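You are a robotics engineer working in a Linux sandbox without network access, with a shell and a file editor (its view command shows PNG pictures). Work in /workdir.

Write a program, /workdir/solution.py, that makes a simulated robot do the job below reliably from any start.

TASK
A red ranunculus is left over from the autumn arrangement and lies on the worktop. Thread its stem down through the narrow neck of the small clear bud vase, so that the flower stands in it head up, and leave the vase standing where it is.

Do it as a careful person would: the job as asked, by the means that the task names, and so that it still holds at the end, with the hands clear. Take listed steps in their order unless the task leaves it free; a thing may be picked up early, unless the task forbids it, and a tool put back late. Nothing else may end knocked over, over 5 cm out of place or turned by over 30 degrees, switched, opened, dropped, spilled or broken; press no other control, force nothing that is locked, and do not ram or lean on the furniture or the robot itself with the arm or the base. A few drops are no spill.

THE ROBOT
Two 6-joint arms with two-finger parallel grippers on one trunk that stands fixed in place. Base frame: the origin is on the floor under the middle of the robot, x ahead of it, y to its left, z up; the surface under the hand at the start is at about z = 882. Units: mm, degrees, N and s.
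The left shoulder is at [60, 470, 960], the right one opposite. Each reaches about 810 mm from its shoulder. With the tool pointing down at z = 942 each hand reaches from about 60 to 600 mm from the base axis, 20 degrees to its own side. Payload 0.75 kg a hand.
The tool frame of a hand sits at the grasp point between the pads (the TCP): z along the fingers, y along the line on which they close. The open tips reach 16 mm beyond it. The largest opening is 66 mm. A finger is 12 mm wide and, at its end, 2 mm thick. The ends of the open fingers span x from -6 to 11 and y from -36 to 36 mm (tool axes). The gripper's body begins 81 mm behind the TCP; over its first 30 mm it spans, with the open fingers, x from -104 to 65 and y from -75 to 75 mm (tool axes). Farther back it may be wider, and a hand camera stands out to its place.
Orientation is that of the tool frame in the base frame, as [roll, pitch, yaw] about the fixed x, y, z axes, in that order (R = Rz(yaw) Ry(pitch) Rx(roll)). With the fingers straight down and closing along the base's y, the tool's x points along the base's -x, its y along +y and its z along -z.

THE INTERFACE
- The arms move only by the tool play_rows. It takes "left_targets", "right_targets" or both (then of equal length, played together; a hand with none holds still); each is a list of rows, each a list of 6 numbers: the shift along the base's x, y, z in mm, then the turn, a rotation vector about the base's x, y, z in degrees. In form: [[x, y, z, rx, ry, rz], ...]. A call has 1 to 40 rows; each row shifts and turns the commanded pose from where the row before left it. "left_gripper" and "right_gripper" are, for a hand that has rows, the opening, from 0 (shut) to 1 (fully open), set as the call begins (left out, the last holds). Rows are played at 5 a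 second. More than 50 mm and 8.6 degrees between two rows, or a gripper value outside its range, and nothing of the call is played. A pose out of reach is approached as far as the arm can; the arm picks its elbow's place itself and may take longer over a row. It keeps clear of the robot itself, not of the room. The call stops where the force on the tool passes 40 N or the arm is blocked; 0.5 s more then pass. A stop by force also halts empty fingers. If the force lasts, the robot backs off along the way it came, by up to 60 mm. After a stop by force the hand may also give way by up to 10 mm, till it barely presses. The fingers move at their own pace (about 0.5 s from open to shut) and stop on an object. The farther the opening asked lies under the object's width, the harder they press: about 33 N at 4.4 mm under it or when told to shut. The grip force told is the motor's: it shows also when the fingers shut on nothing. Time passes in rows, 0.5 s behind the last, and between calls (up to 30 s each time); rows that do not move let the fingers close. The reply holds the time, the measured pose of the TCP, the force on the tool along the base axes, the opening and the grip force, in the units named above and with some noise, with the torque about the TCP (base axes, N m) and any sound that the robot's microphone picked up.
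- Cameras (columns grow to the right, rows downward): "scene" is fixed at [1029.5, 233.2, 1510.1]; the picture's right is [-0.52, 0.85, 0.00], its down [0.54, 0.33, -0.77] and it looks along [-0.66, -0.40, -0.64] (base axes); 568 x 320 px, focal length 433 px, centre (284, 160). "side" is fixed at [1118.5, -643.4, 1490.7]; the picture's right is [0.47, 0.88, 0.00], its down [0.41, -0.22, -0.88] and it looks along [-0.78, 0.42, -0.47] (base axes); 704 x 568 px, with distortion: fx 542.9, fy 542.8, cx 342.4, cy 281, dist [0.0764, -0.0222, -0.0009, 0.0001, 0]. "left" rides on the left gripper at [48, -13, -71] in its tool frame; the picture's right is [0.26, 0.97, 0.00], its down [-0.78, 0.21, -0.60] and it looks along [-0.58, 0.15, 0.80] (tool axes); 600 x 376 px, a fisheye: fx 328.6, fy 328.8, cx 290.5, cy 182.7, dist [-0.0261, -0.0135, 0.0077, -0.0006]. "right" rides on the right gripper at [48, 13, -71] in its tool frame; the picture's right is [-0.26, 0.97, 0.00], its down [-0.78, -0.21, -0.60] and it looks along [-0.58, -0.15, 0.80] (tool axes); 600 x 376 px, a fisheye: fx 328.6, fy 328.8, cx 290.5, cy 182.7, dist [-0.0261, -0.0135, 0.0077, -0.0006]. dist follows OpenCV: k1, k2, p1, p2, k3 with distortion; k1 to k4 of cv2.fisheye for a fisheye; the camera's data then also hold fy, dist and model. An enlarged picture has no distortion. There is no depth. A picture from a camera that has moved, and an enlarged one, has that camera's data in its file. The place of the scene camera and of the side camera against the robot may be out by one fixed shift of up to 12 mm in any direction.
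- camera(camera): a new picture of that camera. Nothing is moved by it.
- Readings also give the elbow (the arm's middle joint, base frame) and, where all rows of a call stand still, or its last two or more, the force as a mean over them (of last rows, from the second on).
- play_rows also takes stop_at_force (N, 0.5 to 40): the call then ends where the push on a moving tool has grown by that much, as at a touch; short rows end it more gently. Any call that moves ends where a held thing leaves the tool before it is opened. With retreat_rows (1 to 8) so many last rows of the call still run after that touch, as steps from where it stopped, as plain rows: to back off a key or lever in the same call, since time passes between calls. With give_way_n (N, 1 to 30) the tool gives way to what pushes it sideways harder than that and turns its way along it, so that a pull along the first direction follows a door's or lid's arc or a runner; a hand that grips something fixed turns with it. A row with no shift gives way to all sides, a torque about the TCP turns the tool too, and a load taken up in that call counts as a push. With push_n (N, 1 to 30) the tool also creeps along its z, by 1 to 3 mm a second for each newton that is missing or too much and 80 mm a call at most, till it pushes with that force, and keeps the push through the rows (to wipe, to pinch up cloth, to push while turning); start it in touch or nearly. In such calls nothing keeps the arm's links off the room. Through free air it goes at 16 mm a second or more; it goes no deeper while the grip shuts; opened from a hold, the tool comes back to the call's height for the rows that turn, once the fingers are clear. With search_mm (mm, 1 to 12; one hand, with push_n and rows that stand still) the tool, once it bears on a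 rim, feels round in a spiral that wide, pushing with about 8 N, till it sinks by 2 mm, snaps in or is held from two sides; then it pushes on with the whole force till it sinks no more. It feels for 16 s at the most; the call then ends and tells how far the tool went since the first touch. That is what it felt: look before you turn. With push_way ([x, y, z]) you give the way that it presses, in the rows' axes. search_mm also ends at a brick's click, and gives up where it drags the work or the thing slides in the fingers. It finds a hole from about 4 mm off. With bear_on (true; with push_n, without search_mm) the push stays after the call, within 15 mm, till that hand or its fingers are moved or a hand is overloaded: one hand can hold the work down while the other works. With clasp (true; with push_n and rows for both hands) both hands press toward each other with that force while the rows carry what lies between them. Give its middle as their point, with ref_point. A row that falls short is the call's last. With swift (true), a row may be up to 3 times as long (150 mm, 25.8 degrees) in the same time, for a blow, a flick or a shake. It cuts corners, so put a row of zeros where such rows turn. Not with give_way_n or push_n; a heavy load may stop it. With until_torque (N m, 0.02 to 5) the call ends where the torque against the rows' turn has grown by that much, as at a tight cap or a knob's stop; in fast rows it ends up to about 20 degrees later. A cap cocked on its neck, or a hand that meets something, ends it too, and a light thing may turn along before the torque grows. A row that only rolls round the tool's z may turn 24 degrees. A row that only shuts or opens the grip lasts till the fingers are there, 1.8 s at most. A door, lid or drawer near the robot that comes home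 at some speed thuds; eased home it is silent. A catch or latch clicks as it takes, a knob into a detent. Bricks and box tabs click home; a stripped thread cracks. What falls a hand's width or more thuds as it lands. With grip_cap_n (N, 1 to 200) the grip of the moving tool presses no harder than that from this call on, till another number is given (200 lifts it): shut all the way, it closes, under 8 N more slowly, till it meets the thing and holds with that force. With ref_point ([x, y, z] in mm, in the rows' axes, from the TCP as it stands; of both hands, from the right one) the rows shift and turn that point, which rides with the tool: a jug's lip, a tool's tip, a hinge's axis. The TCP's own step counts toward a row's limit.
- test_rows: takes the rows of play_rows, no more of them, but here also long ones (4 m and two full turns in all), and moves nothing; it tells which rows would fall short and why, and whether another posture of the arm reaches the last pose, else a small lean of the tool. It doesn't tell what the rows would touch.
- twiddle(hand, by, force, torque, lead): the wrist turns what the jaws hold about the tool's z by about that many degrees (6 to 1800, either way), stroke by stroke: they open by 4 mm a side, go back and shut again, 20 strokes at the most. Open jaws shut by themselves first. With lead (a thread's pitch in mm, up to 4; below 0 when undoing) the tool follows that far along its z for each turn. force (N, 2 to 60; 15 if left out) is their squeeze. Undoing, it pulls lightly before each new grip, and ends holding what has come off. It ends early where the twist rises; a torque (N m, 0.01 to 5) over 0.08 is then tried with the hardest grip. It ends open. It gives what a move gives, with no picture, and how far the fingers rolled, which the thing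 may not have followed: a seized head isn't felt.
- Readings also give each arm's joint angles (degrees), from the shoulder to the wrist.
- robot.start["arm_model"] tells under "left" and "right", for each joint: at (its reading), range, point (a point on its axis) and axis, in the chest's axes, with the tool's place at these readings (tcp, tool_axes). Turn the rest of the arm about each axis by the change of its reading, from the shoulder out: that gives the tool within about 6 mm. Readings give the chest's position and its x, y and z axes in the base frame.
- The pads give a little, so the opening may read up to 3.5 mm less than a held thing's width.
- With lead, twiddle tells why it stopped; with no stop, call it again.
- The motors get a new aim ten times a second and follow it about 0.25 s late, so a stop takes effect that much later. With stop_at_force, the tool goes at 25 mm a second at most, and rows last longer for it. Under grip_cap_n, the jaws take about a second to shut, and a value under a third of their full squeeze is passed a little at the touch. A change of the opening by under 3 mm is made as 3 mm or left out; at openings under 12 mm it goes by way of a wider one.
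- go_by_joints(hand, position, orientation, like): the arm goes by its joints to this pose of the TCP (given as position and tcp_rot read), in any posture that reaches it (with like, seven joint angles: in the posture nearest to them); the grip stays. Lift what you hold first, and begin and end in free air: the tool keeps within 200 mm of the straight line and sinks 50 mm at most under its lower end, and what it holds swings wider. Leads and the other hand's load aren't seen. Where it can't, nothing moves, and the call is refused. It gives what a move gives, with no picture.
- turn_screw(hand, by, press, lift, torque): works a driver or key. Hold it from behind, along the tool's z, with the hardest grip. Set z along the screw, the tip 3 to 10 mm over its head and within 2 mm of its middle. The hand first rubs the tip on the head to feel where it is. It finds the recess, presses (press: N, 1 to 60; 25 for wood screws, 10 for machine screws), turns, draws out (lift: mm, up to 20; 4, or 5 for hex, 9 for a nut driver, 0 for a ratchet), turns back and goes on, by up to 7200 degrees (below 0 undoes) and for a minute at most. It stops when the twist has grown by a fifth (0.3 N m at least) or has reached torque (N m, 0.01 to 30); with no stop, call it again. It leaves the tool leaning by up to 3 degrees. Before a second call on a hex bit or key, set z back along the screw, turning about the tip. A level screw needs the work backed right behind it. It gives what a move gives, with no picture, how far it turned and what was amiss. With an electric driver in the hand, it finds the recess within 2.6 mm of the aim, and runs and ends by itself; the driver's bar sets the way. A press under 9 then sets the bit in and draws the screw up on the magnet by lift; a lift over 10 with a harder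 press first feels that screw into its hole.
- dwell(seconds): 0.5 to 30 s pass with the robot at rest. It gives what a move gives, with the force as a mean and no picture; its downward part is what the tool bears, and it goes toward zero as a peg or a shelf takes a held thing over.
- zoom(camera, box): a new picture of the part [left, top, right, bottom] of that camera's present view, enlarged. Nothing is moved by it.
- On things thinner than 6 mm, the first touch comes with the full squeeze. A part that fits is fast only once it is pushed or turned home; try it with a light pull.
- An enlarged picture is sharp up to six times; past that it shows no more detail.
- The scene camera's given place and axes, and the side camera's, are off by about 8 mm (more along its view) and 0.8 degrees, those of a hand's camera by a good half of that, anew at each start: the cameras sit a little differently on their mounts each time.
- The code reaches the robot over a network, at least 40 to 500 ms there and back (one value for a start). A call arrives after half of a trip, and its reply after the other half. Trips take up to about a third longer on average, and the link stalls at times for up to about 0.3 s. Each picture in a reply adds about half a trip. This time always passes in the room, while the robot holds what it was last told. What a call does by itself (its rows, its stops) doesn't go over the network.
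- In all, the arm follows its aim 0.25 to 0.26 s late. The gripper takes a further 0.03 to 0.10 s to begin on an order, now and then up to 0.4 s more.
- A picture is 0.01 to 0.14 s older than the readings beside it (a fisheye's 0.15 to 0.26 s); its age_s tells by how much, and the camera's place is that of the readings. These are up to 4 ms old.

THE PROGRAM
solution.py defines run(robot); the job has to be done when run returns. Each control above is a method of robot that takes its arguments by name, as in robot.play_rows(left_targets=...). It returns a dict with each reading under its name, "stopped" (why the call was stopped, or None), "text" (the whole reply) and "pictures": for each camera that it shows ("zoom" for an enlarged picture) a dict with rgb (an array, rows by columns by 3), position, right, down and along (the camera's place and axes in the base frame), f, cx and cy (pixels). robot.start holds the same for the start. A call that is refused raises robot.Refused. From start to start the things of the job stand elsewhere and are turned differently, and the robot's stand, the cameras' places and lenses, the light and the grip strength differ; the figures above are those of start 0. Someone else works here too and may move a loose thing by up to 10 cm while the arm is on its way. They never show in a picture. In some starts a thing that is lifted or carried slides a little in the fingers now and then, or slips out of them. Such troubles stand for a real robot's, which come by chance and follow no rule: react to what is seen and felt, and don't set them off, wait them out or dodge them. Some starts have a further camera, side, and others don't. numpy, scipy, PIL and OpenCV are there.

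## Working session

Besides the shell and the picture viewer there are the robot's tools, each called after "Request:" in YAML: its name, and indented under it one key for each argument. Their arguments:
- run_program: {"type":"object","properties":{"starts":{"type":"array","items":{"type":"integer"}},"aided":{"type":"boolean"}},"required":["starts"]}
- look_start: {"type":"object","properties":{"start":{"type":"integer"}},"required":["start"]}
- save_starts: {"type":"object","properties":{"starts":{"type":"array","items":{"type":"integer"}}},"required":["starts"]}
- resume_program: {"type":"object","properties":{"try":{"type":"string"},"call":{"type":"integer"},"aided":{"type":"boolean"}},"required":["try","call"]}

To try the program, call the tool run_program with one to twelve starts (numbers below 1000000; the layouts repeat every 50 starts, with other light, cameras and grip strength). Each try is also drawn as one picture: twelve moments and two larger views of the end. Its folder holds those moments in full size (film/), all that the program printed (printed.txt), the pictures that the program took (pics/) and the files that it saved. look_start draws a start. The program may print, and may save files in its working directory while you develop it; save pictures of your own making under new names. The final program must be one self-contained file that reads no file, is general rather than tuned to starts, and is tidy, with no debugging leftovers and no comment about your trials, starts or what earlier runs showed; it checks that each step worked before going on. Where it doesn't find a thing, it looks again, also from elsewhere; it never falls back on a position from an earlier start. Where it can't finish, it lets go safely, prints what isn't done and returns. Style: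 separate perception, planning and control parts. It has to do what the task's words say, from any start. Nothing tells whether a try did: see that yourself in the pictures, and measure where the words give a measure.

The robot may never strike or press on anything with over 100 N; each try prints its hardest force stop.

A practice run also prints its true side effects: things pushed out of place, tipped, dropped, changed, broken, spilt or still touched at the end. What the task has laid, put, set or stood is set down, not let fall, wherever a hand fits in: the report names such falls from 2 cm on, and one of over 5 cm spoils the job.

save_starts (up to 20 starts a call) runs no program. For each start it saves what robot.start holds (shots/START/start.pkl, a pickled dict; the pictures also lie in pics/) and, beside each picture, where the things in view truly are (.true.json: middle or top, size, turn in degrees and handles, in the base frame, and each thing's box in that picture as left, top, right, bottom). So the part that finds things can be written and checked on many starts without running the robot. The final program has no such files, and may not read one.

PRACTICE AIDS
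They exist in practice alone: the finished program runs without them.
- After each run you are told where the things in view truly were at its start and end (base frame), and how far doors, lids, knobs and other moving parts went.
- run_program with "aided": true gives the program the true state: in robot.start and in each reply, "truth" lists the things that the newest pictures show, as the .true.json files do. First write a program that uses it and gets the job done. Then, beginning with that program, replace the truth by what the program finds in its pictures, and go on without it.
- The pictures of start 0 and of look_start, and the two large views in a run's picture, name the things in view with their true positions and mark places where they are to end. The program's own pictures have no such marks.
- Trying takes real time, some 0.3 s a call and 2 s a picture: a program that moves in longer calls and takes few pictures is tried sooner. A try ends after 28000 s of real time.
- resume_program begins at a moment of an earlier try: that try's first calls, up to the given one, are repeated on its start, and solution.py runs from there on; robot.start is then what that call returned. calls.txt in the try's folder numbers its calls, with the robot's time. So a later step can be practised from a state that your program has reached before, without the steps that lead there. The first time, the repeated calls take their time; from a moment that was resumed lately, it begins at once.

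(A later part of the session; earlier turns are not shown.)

View /workdir/runs/018_start12/film.png

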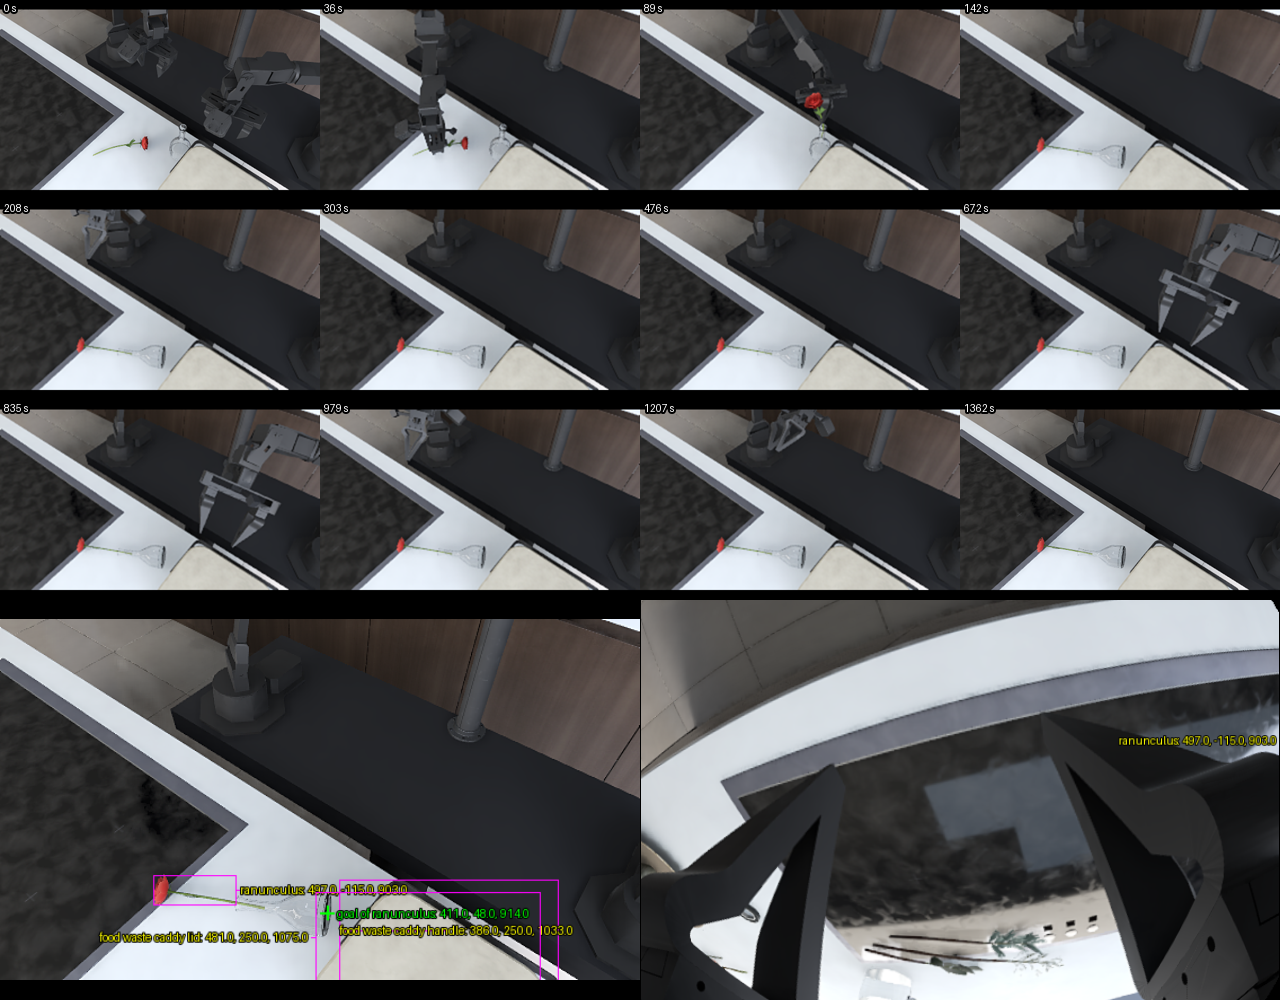

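```bash
cd /workdir; wc -l src/*.py; cat src/a_head.py src/c_plan.py
```

```text
  174 src/a_head.py
  490 src/b_see.py
  431 src/c_plan.py
  242 src/d_ctrl.py
  475 src/e_job.py
   15 src/x_body.py
   72 src/x_collect.py
   35 src/x_pre.py
 1934 total
"""Thread a ranunculus that lies on the worktop into a bud vase.

One hand takes the bare stem just under the leaves and stands it upright over the vase. The other
hand's camera and the fixed cameras measure the stem against the vase's mouth, so that the
errors of arms and cameras cancel, and the stem is fed down the neck along its own curve.

Parts: geometry, perception, planning, control, and the job that ties them together.
Lengths are in mm, in the base frame unless a name says otherwise.
"""
import copy
import itertools
from dataclasses import dataclass, field, replace
from functools import cached_property

import cv2
import numpy as np
from scipy import ndimage
from scipy.optimize import least_squares
from scipy.spatial import ConvexHull
from scipy.spatial.transform import Rotation

TABLE_Z = 880.0
WORKTOP_X, WORKTOP_Y = (220.0, 760.0), (-400.0, 520.0)      # the part in front of the arms

STEM_LENGTH = 167.0                 # from the cut end to the sepals
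STEM_RADIUS = 2.3
LEAVES_FROM = 124.0                 # where the leaves spread from the stem
HEAD_RADIUS = 24.0
HEAD_MIDDLE = 13.0                  # beyond the sepals
SEPAL_HEIGHT = 20.5                 # over the worktop, where the flower lies on its petals

VASE_HEIGHT = 149.0
VASE_FLOOR = 11.0
VASE_RADIUS = 34.5
RIM_RADII = (10.0, 12.2)
VASE_OUTLINE = np.array([[0, 34.5], [39, 34.5], [50, 30.5], [66, 19.5], [79, 11], [86, 9.7], [132, 9.7], [149, 12]])

CADDY_HALF = np.array([97.0, 109.0])
CADDY_HEIGHT = 200.0
CADDY_CORNER = 30.0

UP = np.array([0.0, 0.0, 1.0])


# ======================================================================================
# Geometry
# ======================================================================================

def norm(v):
    return np.linalg.norm(v, axis=-1)


def unit(v):
    return v / norm(v)[..., None]


def turn(vector):
    """Rotation matrices for rotation vectors in radians, of any leading shape."""
    vector = np.asarray(vector, float)
    return Rotation.from_rotvec(vector.reshape(-1, 3)).as_matrix().reshape(vector.shape + (3,))


def about(axis, angle):
    return turn(np.asarray(angle, float)[..., None] * np.asarray(axis, float))


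def turn_between(a, b):
    """The least rotation that takes direction a to direction b."""
    axis = np.cross(unit(a), unit(b))
    return turn(axis * np.arctan2(norm(axis), unit(a) @ unit(b)) / max(norm(axis), 1e-9))


def rotvec(matrix):
    return Rotation.from_matrix(matrix).as_rotvec()


def box_distance(points, low, high):
    outside = np.maximum(low - points, points - high)
    return norm(np.maximum(outside, 0)) + np.minimum(outside.max(-1), 0)


def grid(*axes):
    return np.stack(np.meshgrid(*axes, indexing="ij"), -1).reshape(-1, len(axes))


@dataclass
class Pose:
    """A frame, or a stack of frames: origin p and axes R (as columns)."""
    p: np.ndarray
    R: np.ndarray

    def __getitem__(self, index):
        return Pose(self.p[index], self.R[index])

    def to_world(self, points):
        return points @ np.swapaxes(self.R, -1, -2) + (self.p[..., None, :] if np.ndim(points) > 1 else self.p)

    def to_local(self, points):
        return (points - (self.p[..., None, :] if np.ndim(points) > 1 else self.p)) @ self.R

    def shifted(self, by):
        return Pose(self.p + by, self.R)

    @staticmethod
    def stack(poses):
        return Pose(np.array([pose.p for pose in poses]), np.array([pose.R for pose in poses]))


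@dataclass
class Stem:
    """The flower as a parabola through the cut end, the middle of the stem and the sepals."""
    nodes: np.ndarray

    def at(self, s):
        """Points at the distances s from the cut end."""
        t = np.asarray(s, float)[..., None] / STEM_LENGTH
        end, middle, sepals = self.nodes
        return end * (1 - t) * (1 - 2 * t) + middle * 4 * t * (1 - t) + sepals * t * (2 * t - 1)

    def tangent(self, s):
        return unit(self.at(s + 1.0) - self.at(s - 1.0))

    @property
    def head(self):
        return self.nodes[2] + HEAD_MIDDLE * self.tangent(STEM_LENGTH)

    @property
    def p(self):
        """The point that stands for the flower's place."""
        return self.at(LEAVES_FROM)

    @property
    def bow(self):
        return self.nodes[1] - (self.nodes[0] + self.nodes[2]) / 2

    @property
    def lying(self):
        """The arguments of lying_nodes for a flower on the worktop."""
        ahead = unit((self.nodes[2] - self.nodes[0]) * [1, 1, 0])
        return np.r_[self.nodes[2, :2], np.arctan2(ahead[1], ahead[0]), self.bow @ np.cross(UP, ahead)]

    def place_at_height(self, z):
        """How far from its cut end an upright stem crosses a level."""
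        s = np.linspace(-60, STEM_LENGTH + 60, 100)
        return np.interp(z, self.at(s)[:, 2], s)

    def shifted(self, by):
        return Stem(self.nodes + by)

    def moved(self, moves):
        """The lying flower after a move (x, y, heading) of its sepals, or after each of a stack of them."""
        x, y, heading, bow = self.lying
        return Stem(np.moveaxis(lying_nodes(*(moves + [x, y, heading]).T, bow), -2, 0))

    def balls(self):
        centres = np.vstack([self.at(np.linspace(0, STEM_LENGTH - 15, 9)), self.head])
        return centres, np.r_[np.full(9, 4.0), HEAD_RADIUS]

    def seen_from(self, pose):
        return Stem(pose.to_local(self.nodes))

    def carried_by(self, pose):
        return Stem(pose.to_world(self.nodes))


def lying_nodes(x, y, heading, bow):
    """Stem nodes of flowers that rest on their petals and their cut end, the sepals over x, y."""
    x, y, heading, bow = np.broadcast_arrays(x, y, heading, bow)
    zero = np.zeros(x.shape)
    ahead = np.stack([np.cos(heading), np.sin(heading), zero], -1)
    sepals = np.stack([x, y, zero + TABLE_Z + SEPAL_HEIGHT], -1)
    end = sepals - ahead * (STEM_LENGTH - 2.5) - UP * (SEPAL_HEIGHT - STEM_RADIUS)
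    middle = (end + sepals) / 2 + np.cross(UP, ahead) * bow[..., None]
    return np.stack([end, middle, sepals], -2)


# ======================================================================================
# Planning
# ======================================================================================

AXIS_Y = np.array([0.0, 1.0, 0.0])
HOLD_AT = 104.0                     # on the bare stem, just under the leaves
LEAST_HOLD = 82.0                   # held lower, the flower would have too far to sink
PICK_OPENING = 26.0
RELEASE_OPENINGS = (14.0, 22.0, 32.0, 50.0)     # the first is wide enough not to pinch the leaves
RIM_GAP = 18.0                      # between the held point of the stem and the rim
THREAD_DEPTHS = np.array([-30.0, 15, 42, 66, HOLD_AT - RIM_GAP])
ENOUGH = 30.0                       # a margin beyond which more is no better


class Arm:
    """Kinematics and shape of one arm. Joints are in radians, each about the +z or +y of its link."""

    def __init__(self, name, start):
        model = start["arm_model"][name]
        point = np.array(model["point"])
        self.name = name
        self.sign = np.array([model["axis"][0][2], 1, 1] * 2).round()[[0, 1, 2, 3, 4, 0]]
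        self.shoulder = np.array(start["chest position"]) + point[1]
        upper = point[3] - point[1]
        self.upper, self.fore = norm(upper), norm(point[5] - point[3])
        self.hand = norm(np.array(model["tcp"]) - point[5])
        azimuth = np.radians(model["at"][0]) * self.sign[0]
        outward = upper[0] * np.cos(azimuth) + upper[1] * np.sin(azimuth)
        self.crank = np.arctan2(outward, upper[2]) - np.radians(model["at"][1])
        self.limits = np.radians(np.delete(np.array(model["range"]), 2, 0))
        self.limits[4, 0] = np.radians(10)      # one wrist posture only, and off its singularity

    def joints(self, reading):
        return np.radians(np.delete(reading, 2)) * self.sign

    def forward(self, q):
        """Tool pose, elbow and wrist for joint angles q."""
        base = about(UP, q[..., 0])
        elbow = self.shoulder + self.upper * (base @ about(AXIS_Y, q[..., 1] + self.crank))[..., 2]
        forearm = base @ about(AXIS_Y, q[..., 1] + q[..., 2])
        wrist = elbow + self.fore * forearm[..., 2]
        R = forearm @ about(UP, q[..., 3]) @ about(AXIS_Y, q[..., 4]) @ about(UP, q[..., 5])
        return Pose(wrist + self.hand * R[..., 2], R), elbow, wrist

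    def inverse(self, pose):
        """Joint angles for tool poses, and the room to the limits of reach and joints (mm)."""
        d = pose.p - self.hand * pose.R[..., 2] - self.shoulder
        longest = self.upper + self.fore
        span = np.clip(norm(d), 60, longest - 3)            # a straight arm misjudges forces
        lean = np.arctan2(norm(d[..., :2]), d[..., 2])
        upper = lean - np.arccos((self.upper ** 2 + span ** 2 - self.fore ** 2) / (2 * self.upper * span))
        fore = lean + np.arccos((self.fore ** 2 + span ** 2 - self.upper ** 2) / (2 * self.fore * span))
        azimuth = np.arctan2(d[..., 1], d[..., 0])
        M = np.swapaxes(about(UP, azimuth) @ about(AXIS_Y, fore), -1, -2) @ pose.R
        q = np.stack([azimuth, upper - self.crank, fore - upper + self.crank,
                      np.arctan2(M[..., 1, 2], M[..., 0, 2]), np.arccos(np.clip(M[..., 2, 2], -1, 1)),
                      np.arctan2(M[..., 2, 1], -M[..., 2, 0])], -1)
        joint_room = np.minimum(q - self.limits[:, 0], self.limits[:, 1] - q).min(-1)
        return q, np.minimum(1.5 * (longest - 8 - norm(d)), 3 * (np.degrees(joint_room) - 2))

    def boxes(self, opening):
        """The hand as boxes in the tool frame (low and high corners); the first three are the fingers."""
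        w = opening / 2
        camera = sorted(self.sign[0] * np.array([-2, 30]))
        return np.array([[[-12, -w - 8, -5], [12, w + 8, 16]],
                         [[-22, -w - 16, -35], [22, w + 16, -5]],
                         [[-33, -w - 26, -76], [33, w + 26, -35]],
                         [[-27, -75, -111], [27, 75, -76]],
                         [[-32, -30, -225], [32, 30, -111]],
                         [[-106, -26, -158], [-30, 26, -92]],
                         [[25, camera[0], -102], [66, camera[1], -70]]], float)

    def skin(self, opening):
        """Points on the boxes of the hand."""
        return np.vstack([grid(*[np.linspace(a, b, 2 + int((b - a) / 50)) for a, b in box.T])
                          for box in self.boxes(opening)])

    def links(self, elbow, wrist):
        """Balls along the upper arm and the forearm."""
        t = np.linspace(0, 1, 8)[:, None]
        upper = self.shoulder + t[2:] * (elbow - self.shoulder)[..., None, :]
        fore = elbow[..., None, :] + t * (wrist - elbow)[..., None, :]
        return np.concatenate([upper, fore], -2), 40.0

    def balls(self, q):
        """The whole arm as balls, for the other arm to keep clear of."""
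        pose, elbow, wrist = self.forward(q)
        links, radius = self.links(elbow, wrist)
        hand = pose.to_world(self.skin(66.0))
        return np.vstack([links, hand]), np.r_[np.full(len(links), radius + 10), np.full(len(hand), 20.0)]


@dataclass
class Room:
    """What an arm has to keep clear of: the worktop, the vase, the caddy and further balls."""
    vase: np.ndarray = None
    caddy: Pose = None
    others: list = field(default_factory=list)
    floor: float = TABLE_Z

    def plus(self, *balls):
        return replace(self, others=self.others + list(balls))

    def balls(self):
        groups = list(self.others)
        if self.vase is not None:
            heights = np.array([10, 36, 70, 88, 101, 114, 127, 140])
            groups.append((self.vase + heights[:, None] * UP, np.array([36, 36, 17, 12, 12, 12, 12, 15])))
        if not groups:
            return np.full((1, 3), 1e4), np.zeros(1)
        return np.vstack([g[0] for g in groups]), np.concatenate([g[1] for g in groups])

    def caddy_distance(self, points):
        if self.caddy is None:
            return np.full(points.shape[:-1], np.inf)
        local = self.caddy.to_local(points)
        x, y = CADDY_HALF
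        beside = box_distance(local[..., :2], CADDY_CORNER - CADDY_HALF, CADDY_HALF - CADDY_CORNER) - CADDY_CORNER
        above = local[..., 2] - CADDY_HEIGHT
        body = np.hypot(np.maximum(beside, 0), np.maximum(above, 0)) + np.minimum(np.maximum(beside, above), 0)
        handle = box_distance(local, np.array([-x - 36, -y - 7, 140]), np.array([8, y + 7, 168]))
        return np.minimum(body, handle)

    def clearance(self, arm, q, opening, held=None, near_table=False):
        """Least distance of the arm, and of a flower that it holds, from the room, for a stack of q."""
        pose, elbow, wrist = arm.forward(q)
        centres, radii = self.balls()
        boxes = arm.boxes(opening)
        skin = pose.to_world(arm.skin(opening))
        links, link_radius = arm.links(elbow, wrist)
        local = pose.to_local(centres)[..., None, :]
        body = skin[..., arm.skin(opening)[:, 2] < -70, :] if near_table else skin
        gaps = [(box_distance(local, boxes[:, 0], boxes[:, 1]).min(-1) - radii).min(-1),
                (norm(links[..., None, :] - centres) - radii).min((-1, -2)) - link_radius,
                self.caddy_distance(skin).min(-1),
                self.caddy_distance(links).min(-1) - link_radius,
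                body[..., 2].min(-1) - self.floor,
                norm(skin[..., :2]).min(-1) - 60]
        if held is not None:
            points, sizes = held.balls()
            points = pose.to_world(points)
            gaps += [((norm(points[..., None, :] - centres) - radii).min(-1) - sizes).min(-1),
                     (self.caddy_distance(points) - sizes).min(-1)]
            if not near_table:
                gaps.append((points[..., 2] - sizes).min(-1) - self.floor)
        return np.min(gaps, axis=0)

    def margin(self, arm, pose, opening, **more):
        """The lesser of clearance and room to the arm's limits, for a stack of tool poses."""
        q, room = arm.inverse(pose)
        within = room > 0
        if within.any():
            room[within] = np.minimum(room[within], self.clearance(arm, q[within], opening, **more))
        return room

    def hides(self, eyes, targets, arm=None, q=None):
        """Whether the caddy, or the given arm, stands between each eye and any of the targets."""
        t = np.r_[np.linspace(0.02, 0.5, 25), np.linspace(0.54, 0.95, 10)][:, None, None]
        points = (targets + t * (eyes[:, None, None, :] - targets)).reshape(len(eyes), -1, 3)
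        gap = self.caddy_distance(points).min(-1)
        if arm is not None:
            pose, elbow, wrist = arm.forward(q)
            boxes = arm.boxes(10.0)[1:]
            links, radius = arm.links(elbow, wrist)
            gap = np.min([gap, box_distance(pose.to_local(points)[..., None, :], boxes[:, 0], boxes[:, 1]).min((1, 2)),
                          norm(points[..., None, :] - links).min((1, 2)) - radius], axis=0)
        return gap < 4


def joint_line(a, b):
    steps = int(np.abs(b - a).max() / np.radians(2.5)) + 2
    return np.linspace(a, b, steps)


def plan_path(room, arm, start, goal, opening, held=None):
    """Joint angles along a clear way between two postures, or None."""
    def gaps(path):
        return room.clearance(arm, path, opening, held)

    ends = gaps(np.array([start, goal]))

    def clear(path):
        places = arm.forward(path)[0].p
        from_ends = norm(places[:, None] - places[[0, -1]])
        wanted = np.minimum((ends - 3 + 0.15 * from_ends).min(-1), 35)
        return (gaps(path) >= wanted).all()

    def raised(q, by):
        pose = arm.forward(q)[0]
        inward = unit((arm.shoulder - pose.p) * [1, 1, 0])
        for back in (0, 0.4, 0.8):
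            lifted, reach = arm.inverse(pose.shifted(by * (UP + back * inward)))
            if reach > 0:
                return lifted
        return q

    routes = [[raised(start, a), raised(goal, b)] for a, b in
              sorted(itertools.product((0, 60, 130, 220), repeat=2), key=sum)]
    rng = np.random.default_rng(0)
    for spread in np.linspace(0.15, 0.8, 150):
        via = np.clip((start + goal) / 2 + spread * rng.normal(size=6) - [0, 0.3, 0.1, 0, 0, 0],
                      arm.limits[:, 0] + 0.1, arm.limits[:, 1] - 0.1)
        via[2] = max(via[2], 0.5)
        routes.append([raised(start, rng.choice([0, 80])), via, raised(goal, rng.choice([0, 80]))])
    for route in routes:
        stops = [start] + route + [goal]
        path = np.vstack([joint_line(a, b) for a, b in zip(stops, stops[1:])])
        if clear(path):
            return path
    return None


@dataclass
class Grasp:
    """A hold on a lying stem: leaning toward the head and rolled about the stem (degrees)."""
    arm: Arm
    lean: float
    roll: float

    @property
    def awkwardness(self):
        """What a leaning or rolled hold costs, in mm of margin."""
        return 0.05 * self.lean + 0.5 * max(self.lean - 18, 0) + 0.2 * abs(self.roll) + 0.3 * max(abs(self.roll) - 15, 0)

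    def pose(self, stem, back=0.0):
        """The tool pose with the fingertips on the worktop, or drawn back from there with the leaves in view."""
        point, along = stem.at(HOLD_AT), stem.tangent(HOLD_AT)
        lean, roll = np.radians([self.lean, self.roll])
        plumb = unit(along * along[..., 2:] - UP)
        down = np.cos(roll) * plumb + np.sin(roll) * np.cross(along, plumb)
        z = np.cos(lean) * down - np.sin(lean) * along
        x = np.cos(lean) * along + np.sin(lean) * down
        R = np.stack([x, np.cross(z, x), z], -1)
        tips = grid([-6, 7], [-PICK_OPENING / 2 - 2, PICK_OPENING / 2 + 2], [16])
        spare = point[..., 2] + (R[..., 2, :] @ tips.T).min(-1) - TABLE_Z
        depth = (spare / z[..., 2])[..., None]
        return Pose(point - (depth + back) * z + 0.2 * back * x, R)

    def margin(self, room, stem):
        """The margin of the way down to a lying flower, or to each of a stack of them."""
        poses = Pose.stack([self.pose(stem, back) for back in (0, 25, 55)])
        return room.margin(self.arm, poses, PICK_OPENING + 10, near_table=True).min(0)

    def worth(self, room, stem):
        return np.minimum(self.margin(room, stem), ENOUGH) - self.awkwardness

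    def adapted(self, room, stem, move):
        """This hold or a like one, whichever best suits the flower as it lies and after the move, if any."""
        stems = [stem] if move is None else [stem, stem.moved(move)]
        return max((grasp for grasp in grasps([self.arm]) if grasp.lean >= self.lean),
                   key=lambda grasp: min(grasp.worth(room, each) for each in stems) + 2 * (grasp == self))


def grasps(arms):
    return [Grasp(*choice) for choice in itertools.product(arms, (0, 10, 18, 25, 30), (0, -15, 15, -28, 28))]


def plan_hover(room, grasp, stem):
    """A pose high over the lying flower from which the hand's camera sees it."""
    point = stem.at(HOLD_AT)
    axis = unit(np.cross(UP, grasp.arm.shoulder - point))
    poses = []
    for back, tilt in itertools.product((170, 135, 100), (0, 10, 20, 30)):
        pose, R = grasp.pose(stem, back), about(axis, np.radians(tilt))
        poses.append(Pose(point + R @ (pose.p - point), R @ pose.R))
    margins = room.margin(grasp.arm, Pose.stack(poses), 66.0)
    return poses[(np.minimum(margins, 50) - 1.5 * np.arange(len(poses))).argmax()]


def threading_poses(held, vase, depth, azimuths):
    """Tool poses that put so much of the held stem down the middle of the neck, for each tool azimuth."""
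    at_mouth = max(depth, 0.0)
    in_neck = max(at_mouth - 55.0, 0.0)
    upright = turn_between(held.at(at_mouth + 1) - held.at(in_neck), UP)
    R = about(UP, np.asarray(azimuths) - np.arctan2(upright[1, 2], upright[0, 2])) @ upright
    pin = held.at(at_mouth) + (held.at((at_mouth + in_neck) / 2) - (held.at(at_mouth) + held.at(in_neck)) / 2) / 2
    return Pose(vase + (VASE_HEIGHT + at_mouth - depth) * UP - R @ pin, R)


def plan_threading(room, arm, held, now=None):
    """Tool azimuths at THREAD_DEPTHS that keep the best margins with the least turning, and those
    margins. now is the arm's posture where it already holds the flower over the vase."""
    azimuths = np.radians(np.arange(-120, 150, 2.5))
    poses = [threading_poses(held, room.vase, depth, azimuths) for depth in THREAD_DEPTHS]
    margins = np.array([replace(room, vase=None).margin(arm, pose, 10.0) for pose in poses])
    rolls = np.array([arm.inverse(pose)[0][:, [3, 5]] for pose in poses])
    costs = np.maximum(ENOUGH - margins, 0) ** 2 / 10 - 0.05 * np.minimum(margins, 70)
    swing = np.degrees(np.abs(azimuths[:, None] - azimuths))
    total, choices = costs[0], []
    if now is not None:
        total = total + 0.3 * np.degrees(np.abs(rolls[0] - now[[3, 5]]).max(-1))
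    for k in range(1, len(costs)):
        flips = np.abs(rolls[k][:, None] - rolls[k - 1]).max(-1) > np.radians(60)
        step = total + 0.1 * swing + 0.02 * swing ** 2 + 1e6 * flips
        choices.append(step.argmin(1))
        total = step.min(1) + np.minimum(costs[k], 60 if k == len(costs) - 1 else np.inf)
    chain = [total.argmin()]
    for choice in reversed(choices):
        chain.insert(0, choice[chain[0]])
    return azimuths[chain], margins[np.arange(len(chain)), chain]


def holding_place(held):
    """How far from its cut end a stem, given in the tool frame, passes between the pads."""
    s = np.arange(0.0, STEM_LENGTH)
    return s[np.abs(held.at(s)[:, 0]).argmin()]


def off_middle(stem, vase):
    """How far an upright stem lies from the middle of the neck, or its end from there while it is still outside."""
    heights = np.linspace(VASE_HEIGHT - 60, VASE_HEIGHT, 5) + TABLE_Z
    return norm((stem.at(np.maximum(stem.place_at_height(heights), 0)) - vase)[:, :2]).max()


def standing_stem(vase):
    """About where the flower comes to stand, with its leaves in the mouth."""
    return Stem(vase + np.outer(VASE_HEIGHT - LEAVES_FROM + np.linspace(0, STEM_LENGTH, 3), UP))


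def laying_pose(held, R, place):
    """The tool pose, turned about as R, that makes the held stem lie as the stem place does."""
    R = turn_between(R @ (held.nodes[2] - held.nodes[0]), place.nodes[2] - place.nodes[0]) @ R
    return Pose(place.nodes[[0, 2]].mean(0) - R @ held.nodes[[0, 2]].mean(0), R)


def way_back(pose):
    """The shift that takes open fingers off the flower: level ones stay under its head."""
    back = -pose.R[:, 2]
    return 55 * back if back[2] > 0.7 else 55 * unit(back * [1, 1, 0]) + 15 * UP


def moves_on_worktop(room, stem):
    """Moves (x, y, heading) that leave the flower lying free, among things that the worktop bears."""
    corners = room.caddy.to_world(grid([-70, 70], [-80, 80], [0])) if room.caddy else np.zeros((0, 3))
    hull = ConvexHull(np.vstack([stem.nodes, stem.head, room.vase, corners])[:, :2])
    steps = np.arange(-150, 151, 25.0)
    moves = grid(steps, steps, np.radians([-60, -30, 0, 30, 60]))
    points = Stem(stem.moved(moves).nodes[:, :, None]).at(np.linspace(0, STEM_LENGTH + HEAD_MIDDLE, 7))
    borne = (points[..., :2] @ hull.equations[:, :2].T + hull.equations[:, 2]).max((1, 2)) < 35
    free = np.minimum(norm((points - room.vase)[..., :2]) - VASE_RADIUS, room.caddy_distance(points)).min(1) > 55
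    return moves[borne & free]


def effort(moves):
    """What moving the flower so far costs, in mm of margin."""
    return 0.02 * norm(moves * [1, 1, STEM_LENGTH / 2])


def plan_put_back(room, grasp, stem):
    """The move that puts the flower back on the worktop, as near as may be to where it lay."""
    moves = np.vstack([np.zeros(3), moves_on_worktop(room, stem)])
    return moves[(grasp.worth(room, stem.moved(moves)) - 5 * effort(moves)).argmax()]


def plan_pick(room, arms, stem):
    """A hold for threading the flower, and None; or, where no hold suits both the flower's place
    and the vase's, a hold for moving it and that move."""
    def threading_margin(grasp):
        margins = plan_threading(room, grasp.arm, stem.seen_from(grasp.pose(stem)))[1]
        return min(margins[:-1].min(), max(margins[-1], 0) + 8)

    threading = {(g.arm, g.lean): threading_margin(g) for g in grasps(arms) if g.roll == 0}

    def worth(grasp, flowers):
        return np.minimum(grasp.worth(room, flowers), threading[grasp.arm, grasp.lean] - grasp.awkwardness)

    direct = max(grasps(arms), key=lambda g: worth(g, stem))
    value = worth(direct, stem)
    moves = moves_on_worktop(room, stem) if value < ENOUGH / 3 else []
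    if len(moves):
        flowers = stem.moved(moves)
        usable = [g for g in grasps(arms) if abs(g.roll) < 20 and threading[g.arm, g.lean] - g.awkwardness > value + 5]
        movers = sorted(grasps(arms), key=lambda g: -g.worth(room, stem))[:10]
        moving = np.array([np.minimum(g.worth(room, flowers), g.worth(room, stem)) for g in movers])
        then = np.max([worth(g, flowers) + 0.1 * np.minimum(g.margin(room, flowers), 2 * ENOUGH) for g in usable]
                      + [np.full(len(moves), -np.inf)], axis=0)
        values = np.minimum(moving.max(0) + 6, then) - 6 - effort(moves)
        best = values.argmax()
        if values[best] > max(value + 3, -8):
            return movers[moving[:, best].argmax()], moves[best]
    return (direct if value + direct.awkwardness > -2 else None), None


def camera_poses(room, arm, mount, eyes, target):
    """Tool poses that put the hand's camera at the eyes and aim it at the target, each rolled
    about its view to where the arm has the most room; and their margins."""
    along = unit(target - eyes)
    down = unit(UP - along * along[..., 2:])
    rolls = np.radians(np.arange(-180, 180, 30.0))
    R = np.stack([np.cross(down, along), down, along], -1) @ about(UP, rolls)[:, None] @ mount.R.T
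    poses = Pose(eyes - R @ mount.p, R)
    margins = np.array([room.margin(arm, poses[k], 66.0) for k in range(len(rolls))])
    best = (np.minimum(margins, 70) - 3 * np.abs(rolls)[:, None]).argmax(0), np.arange(len(eyes))
    return poses[best], margins[best]


def spread(eyes, vase):
    """How well views from the eyes fix an upright line over the vase: 0 from one side, 1 from two at right angles."""
    sides = unit((np.reshape(eyes, (-1, 3)) - vase)[:, :2])
    return np.linalg.eigvalsh(sides.T @ sides)[0]


def plan_vantages(room, arm, mount, holder, postures, eyes_known, eyes_tried):
    """Tool poses from which the free hand's camera sees the mouth past the holding arm, the most telling first."""
    mouth = room.vase + VASE_HEIGHT * UP
    azimuth, rise, distance = grid(np.radians(np.arange(-180, 180, 15.0)), np.radians([30, 40, 50, 60]), [250, 330, 420]).T
    eyes = mouth + distance[:, None] * np.stack([np.cos(azimuth) * np.cos(rise), np.sin(azimuth) * np.cos(rise), np.sin(rise)], 1)
    poses, margins = camera_poses(room.plus(holder.balls(postures[0]), holder.balls(postures[-1])), arm, mount, eyes, mouth - 15 * UP)
    usable = (margins > 15) & ~room.hides(eyes, mouth + np.outer([-60, -30, 0], UP), holder, postures[0])
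    for tried in eyes_tried:
        usable &= norm(eyes - tried) > 90
    hidden = room.hides(eyes, mouth + np.outer([-50, -20], UP), holder, postures[-1])
    spreads = np.array([spread(eyes_known + [eye], room.vase) for eye in eyes])
    values = (100 * np.minimum(spreads, 0.6) - 0.7 * np.degrees(rise) - 0.08 * distance - 0.8 * np.maximum(55 - margins, 0)
              - 20 * hidden)
    return [poses[k] for k in np.argsort(-values) if usable[k]]


def parking_pose(arm):
    """Fingers down, drawn in and out to the arm's own side."""
    offset = [225, 40, 225] if arm.name == "left" else [220, -170, 200]
    return Pose(arm.shoulder + offset, np.diag([-1.0, 1.0, -1.0]))


def plan_lookouts(room, arm, mount):
    """Tool poses from which the hand's camera surveys the worktop from high up."""
    eyes = np.array([[400.0, 230, 1290], [290, 140, 1290]]) * [1, np.sign(arm.shoulder[1]), 1]
    poses, margins = camera_poses(room, arm, mount, eyes, np.array([480.0, 100, TABLE_Z + 70]))
    return [poses[k] for k in range(len(eyes)) if margins[k] > 10]
```

```bash
cd /workdir; cat src/d_ctrl.py
```

```text
# ======================================================================================
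# Control
# ======================================================================================

NO_SIDE = False  # DBG
class Trouble(Exception):
    """A step did not work; the job looks again and starts over from what it finds."""


class Machine:
    """The robot, with its latest readings."""

    def __init__(self, robot):
        self.robot = robot
        self.readings = robot.start

    def call(self, control, **arguments):
        try:
            reply = getattr(self.robot, control)(**arguments)
        except self.robot.Refused as refusal:
            raise Trouble(f"{control} was refused: {refusal}") from refusal
        if "left_position" in reply:
            self.readings = reply
        return reply


class Hand:
    """Moves one arm. Its soft joints lag behind their commands by a band of friction and sag,
    so the command is kept at that edge of the band toward which each joint has to go."""

    def __init__(self, machine, name):
        self.machine, self.name = machine, name
        self.arm = Arm(name, machine.robot.start)
        picture = machine.robot.start["pictures"][name]
        axes = np.stack([picture["right"], picture["down"], picture["along"]], 1)
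        self.mount = Pose(self.pose.to_local(np.array(picture["position"])),
                          Rotation.from_matrix(self.pose.R.T @ axes).as_matrix())
        self.command = None
        self.shut = False
        self.band = self.usual_band(self.q)

    def read(self, what):
        return self.machine.readings[f"{self.name}_{what}"]

    @property
    def pose(self):
        return Pose(np.array(self.read("position")),
                    Rotation.from_euler("xyz", self.read("tcp_rot"), degrees=True).as_matrix())

    @property
    def q(self):
        return self.arm.joints(self.read("joint angles"))

    @property
    def width(self):
        return self.read("width")

    @staticmethod
    def usual_band(q):
        """Reading less command, for joints that rise and for joints that fall."""
        return np.radians([[-0.15, 0.3, 0.0, -0.2, -0.1, -0.15],
                           [0.15, 1.7 + 0.025 * np.degrees(q[1]), 0.7, 0.1, 0.35, 0.15]])

    def take_command(self):
        """Make the commanded pose known by giving one outright, where the arm stands."""
        self.band = self.usual_band(self.q)
        command = self.q - self.band.mean(0)
        pose = self.arm.forward(command)[0]
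        try:
            self.machine.call("go_by_joints", hand=self.name, position=pose.p.tolist(),
                              orientation=Rotation.from_matrix(pose.R).as_euler("xyz", degrees=True).tolist(),
                              like=self.read("joint angles"))
        except Trouble:
            command = self.q                # where a stop leaves the command
        self.command = command

    def play(self, rows, opening=None, **options):
        if opening is not None:
            options[f"{self.name}_gripper"] = float(np.clip(opening / 66.0, 0, 1))
        for first in range(0, len(rows), 40):
            chunk = np.round(rows[first:first + 40], 4).tolist()
            reply = self.machine.call("play_rows", **{f"{self.name}_targets": chunk}, **options)
            short = np.any(chunk) and any(self.name in key and "reach" in key for key in reply)
            if reply["stopped"] or short:
                self.command = None
                raise Trouble(f"the {self.name} arm did not get there: {reply['stopped'] or 'out of reach'}")

    def grip(self, opening, rows=1, **options):
        self.shut = opening == 0
        self.play(np.zeros((rows, 6)), opening, **options)

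    def rows_along(self, commands, pace):
        """Rows through joint commands at an even pace (mm a row), easing in and out."""
        poses = self.arm.forward(commands)[0]
        turns = np.degrees(norm(rotvec(poses.R[1:] @ np.swapaxes(poses.R[:-1], 1, 2))))
        swings = np.degrees(np.abs(np.diff(commands[:, :3], axis=0)).max(1))
        lengths = np.max([norm(np.diff(poses.p, axis=0)), 5 * turns, 5 * swings], axis=0) + 1e-6
        travelled = np.r_[0, np.cumsum(lengths)]
        count = int(travelled[-1] / pace) + 2
        speed = np.minimum(np.minimum(np.arange(count), np.arange(count)[::-1]) + 1, 2.0)
        stops = np.r_[0, np.cumsum(speed)] / speed.sum() * travelled[-1]
        poses = self.arm.forward(np.stack([np.interp(stops, travelled, joint) for joint in commands.T], 1))[0]
        return np.hstack([np.diff(poses.p, axis=0), np.degrees(rotvec(poses.R[1:] @ np.swapaxes(poses.R[:-1], 1, 2)))])

    def follow(self, path, pace):
        """Take the joints along a path that begins near where they are."""
        if self.command is None:
            self.take_command()
        before = self.q
        lag = before - self.command
        band = np.array([np.minimum(self.band[0], lag), np.maximum(self.band[1], lag)])
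        commands, heading = [self.command], np.zeros(6)
        for last, q in zip(np.vstack([before, path]), path):
            self.band = band + self.usual_band(q) - self.usual_band(before)
            lag = np.clip(lag - 12 * (q - last), *self.band)
            heading = 0.7 * heading + (q - last)
            commands.append(q - lag)
        self.play(self.rows_along(np.array(commands), pace))
        self.command = commands[-1]
        at_edge = np.array([(lag <= self.band[0]) & (heading > 0), (lag >= self.band[1]) & (heading < 0)])
        moved = np.abs(self.q - before) > np.radians(0.25)
        self.band = np.where(at_edge & moved, self.q - self.command, self.band)

    def move(self, pose, pace=10.0):
        """Go straight to a pose near by, or as near to it as the arm reaches."""
        here = self.pose
        twist = rotvec(pose.R @ here.R.T)
        t = np.linspace(0, 1, int(max(norm(pose.p - here.p), 200 * norm(twist)) / 5) + 2)[1:, None]
        path = self.arm.inverse(Pose(here.p + t * (pose.p - here.p), turn(t * twist) @ here.R))[0]
        if np.abs(np.diff(np.vstack([self.q, path]), axis=0)).max() > np.radians(25):
            raise Trouble(f"the {self.name} arm cannot go straight there")
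        self.follow(np.clip(path, *(self.arm.limits + np.radians([1, -1])).T), pace)

    def settle(self, pose, point=np.zeros(3), within=1.5, tries=3):
        """Go on toward a pose until a point of the tool frame reads where it should."""
        for _ in range(tries):
            if norm(pose.to_world(point) - self.pose.to_world(point)) < within:
                return
            self.move(pose)

    def feel(self, pose, way, spare):
        """Come down on a pose along a way, from so many mm above it, until the hand lies lightly
        on something, and ease off the push. Returns how much higher it reads there than the pose."""
        way, step = way / -way[2], 4.0
        self.move(pose.shifted(-spare * way), 8)
        band, heights = self.band, [self.pose.p[2] - pose.p[2]]
        while len(heights) < 3 or heights[-3] - heights[-1] > 0.55 * step:
            if heights[-1] < -30:
                raise Trouble(f"the {self.name} hand does not feel the worktop")
            self.move(pose.shifted((step - heights[-1]) * way), 4)
            heights.append(self.pose.p[2] - pose.p[2])
        print(f" feel {np.round(heights, 1)} F{self.read('contact_force')[2]:.0f}", end="")  # DBG
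        self.band, eased = band, self.q - np.clip(self.q - self.command, *band)
        self.play(self.rows_along(np.array([self.command, eased]), 6))
        self.command = eased
        return self.pose.p[2] - pose.p[2]

    def way_to(self, room, pose, held=None):
        goal, reach = self.arm.inverse(pose)
        return plan_path(room, self.arm, self.q, goal, max(self.width, 5.0), held) if reach > -6 else None

    def travel(self, room, pose, held=None, pace=28.0):
        """Go to a pose through free air, round the things of the room."""
        path = self.way_to(room, pose, held)
        if path is None:
            raise Trouble(f"no clear way for the {self.name} arm")
        self.band = self.usual_band(self.q)
        self.follow(path, pace)


class Eyes:
    """Takes pictures with the fixed cameras and those on the hands."""

    def __init__(self, machine, hands):
        self.machine, self.hands = machine, hands
        self.lenses = {name: View(picture) for name, picture in machine.robot.start["pictures"].items()}
        if NO_SIDE: self.lenses.pop("side", None)  # DBG
        middle = np.r_[np.mean(WORKTOP_X), np.mean(WORKTOP_Y), TABLE_Z]
        self.fixed = sorted(set(self.lenses) - set(hands),
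                            key=lambda name: norm(self.place(name) - middle) ** 2 / (self.place(name)[2] - TABLE_Z))

    def lens(self, camera):
        """The camera as it stands now, without a new picture."""
        if camera not in self.hands:
            return self.lenses[camera]
        pose, mount = self.hands[camera].pose, self.hands[camera].mount
        return self.lenses[camera].with_pose(Pose(pose.to_world(mount.p), pose.R @ mount.R))

    def place(self, camera):
        return self.lens(camera).pose.p

    def look(self, camera):
        return View(self.machine.call("camera", camera=camera)["pictures"][camera], camera in self.hands)

    def zoom(self, camera, points, margin):
        """An enlarged view of the points and so many mm round them, or None if they lie outside the picture."""
        lens = self.lens(camera)
        pixels, reach = lens.project(points), margin * lens.scale(points)[:, None]
        low, high = np.maximum((pixels - reach).min(0), 0), np.minimum((pixels + reach).max(0), lens.size)
        if (high - low).min() < 20:
            return None
        reply = self.machine.call("zoom", camera=camera, box=np.r_[low, high].round().astype(int).tolist())
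        return View(reply["pictures"]["zoom"], camera in self.hands)

    def scan(self, camera, wanted):
        """Those of the wanted things that a camera shows on the worktop."""
        corners = grid(WORKTOP_X, WORKTOP_Y, [TABLE_Z, TABLE_Z + CADDY_HEIGHT])
        view = self.look(camera) if camera in self.hands else self.zoom(camera, corners, 0)
        finders = {"flower": self.scan_flower, "vase": self.scan_vase, "caddy": self.scan_caddy}
        seen = {name: finders[name](camera, view) for name in wanted}
        return {name: thing for name, thing in seen.items() if thing is not None}

    def scan_flower(self, camera, view):
        for head in heads_on_worktop(view)[:2]:
            stem, clearness = flower_by_head(view, head)
            if clearness < 0.5:
                stem, clearness = flower_by_head(self.zoom(camera, head[None], 190) or view, head)
            print(f" {camera} F{clearness:.2f}", end="")  # DBG
            if clearness > 0.35:
                return stem
        return None

    def scan_vase(self, camera, view):
        for foot, score in vase_candidates(view):
            first = score  # DBG
            if 0.22 < score < 0.55:
                close = self.zoom(camera, foot + np.outer([0, VASE_HEIGHT], UP), 70) or view
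                aligned, score, rim = align_on_vase(close, foot, 24)
                foot = close.on_level(aligned.project(foot), TABLE_Z)
                print(f" V?{first:.2f}>{score:.2f}/{rim:.2f}", end="")  # DBG
                score *= rim > 0.4
            if score > 0.45:
                print(f" V{score:.2f}{foot.round()[:2].astype(int)}", end="")  # DBG
                return Pose(foot, np.eye(3))
        return None

    def scan_caddy(self, camera, view):
        caddy, score = find_caddy(view)
        print(f" C{score:.2f}{caddy.p.round()[:2].astype(int)}")  # DBG
        return caddy if score > 0.29 else None
```

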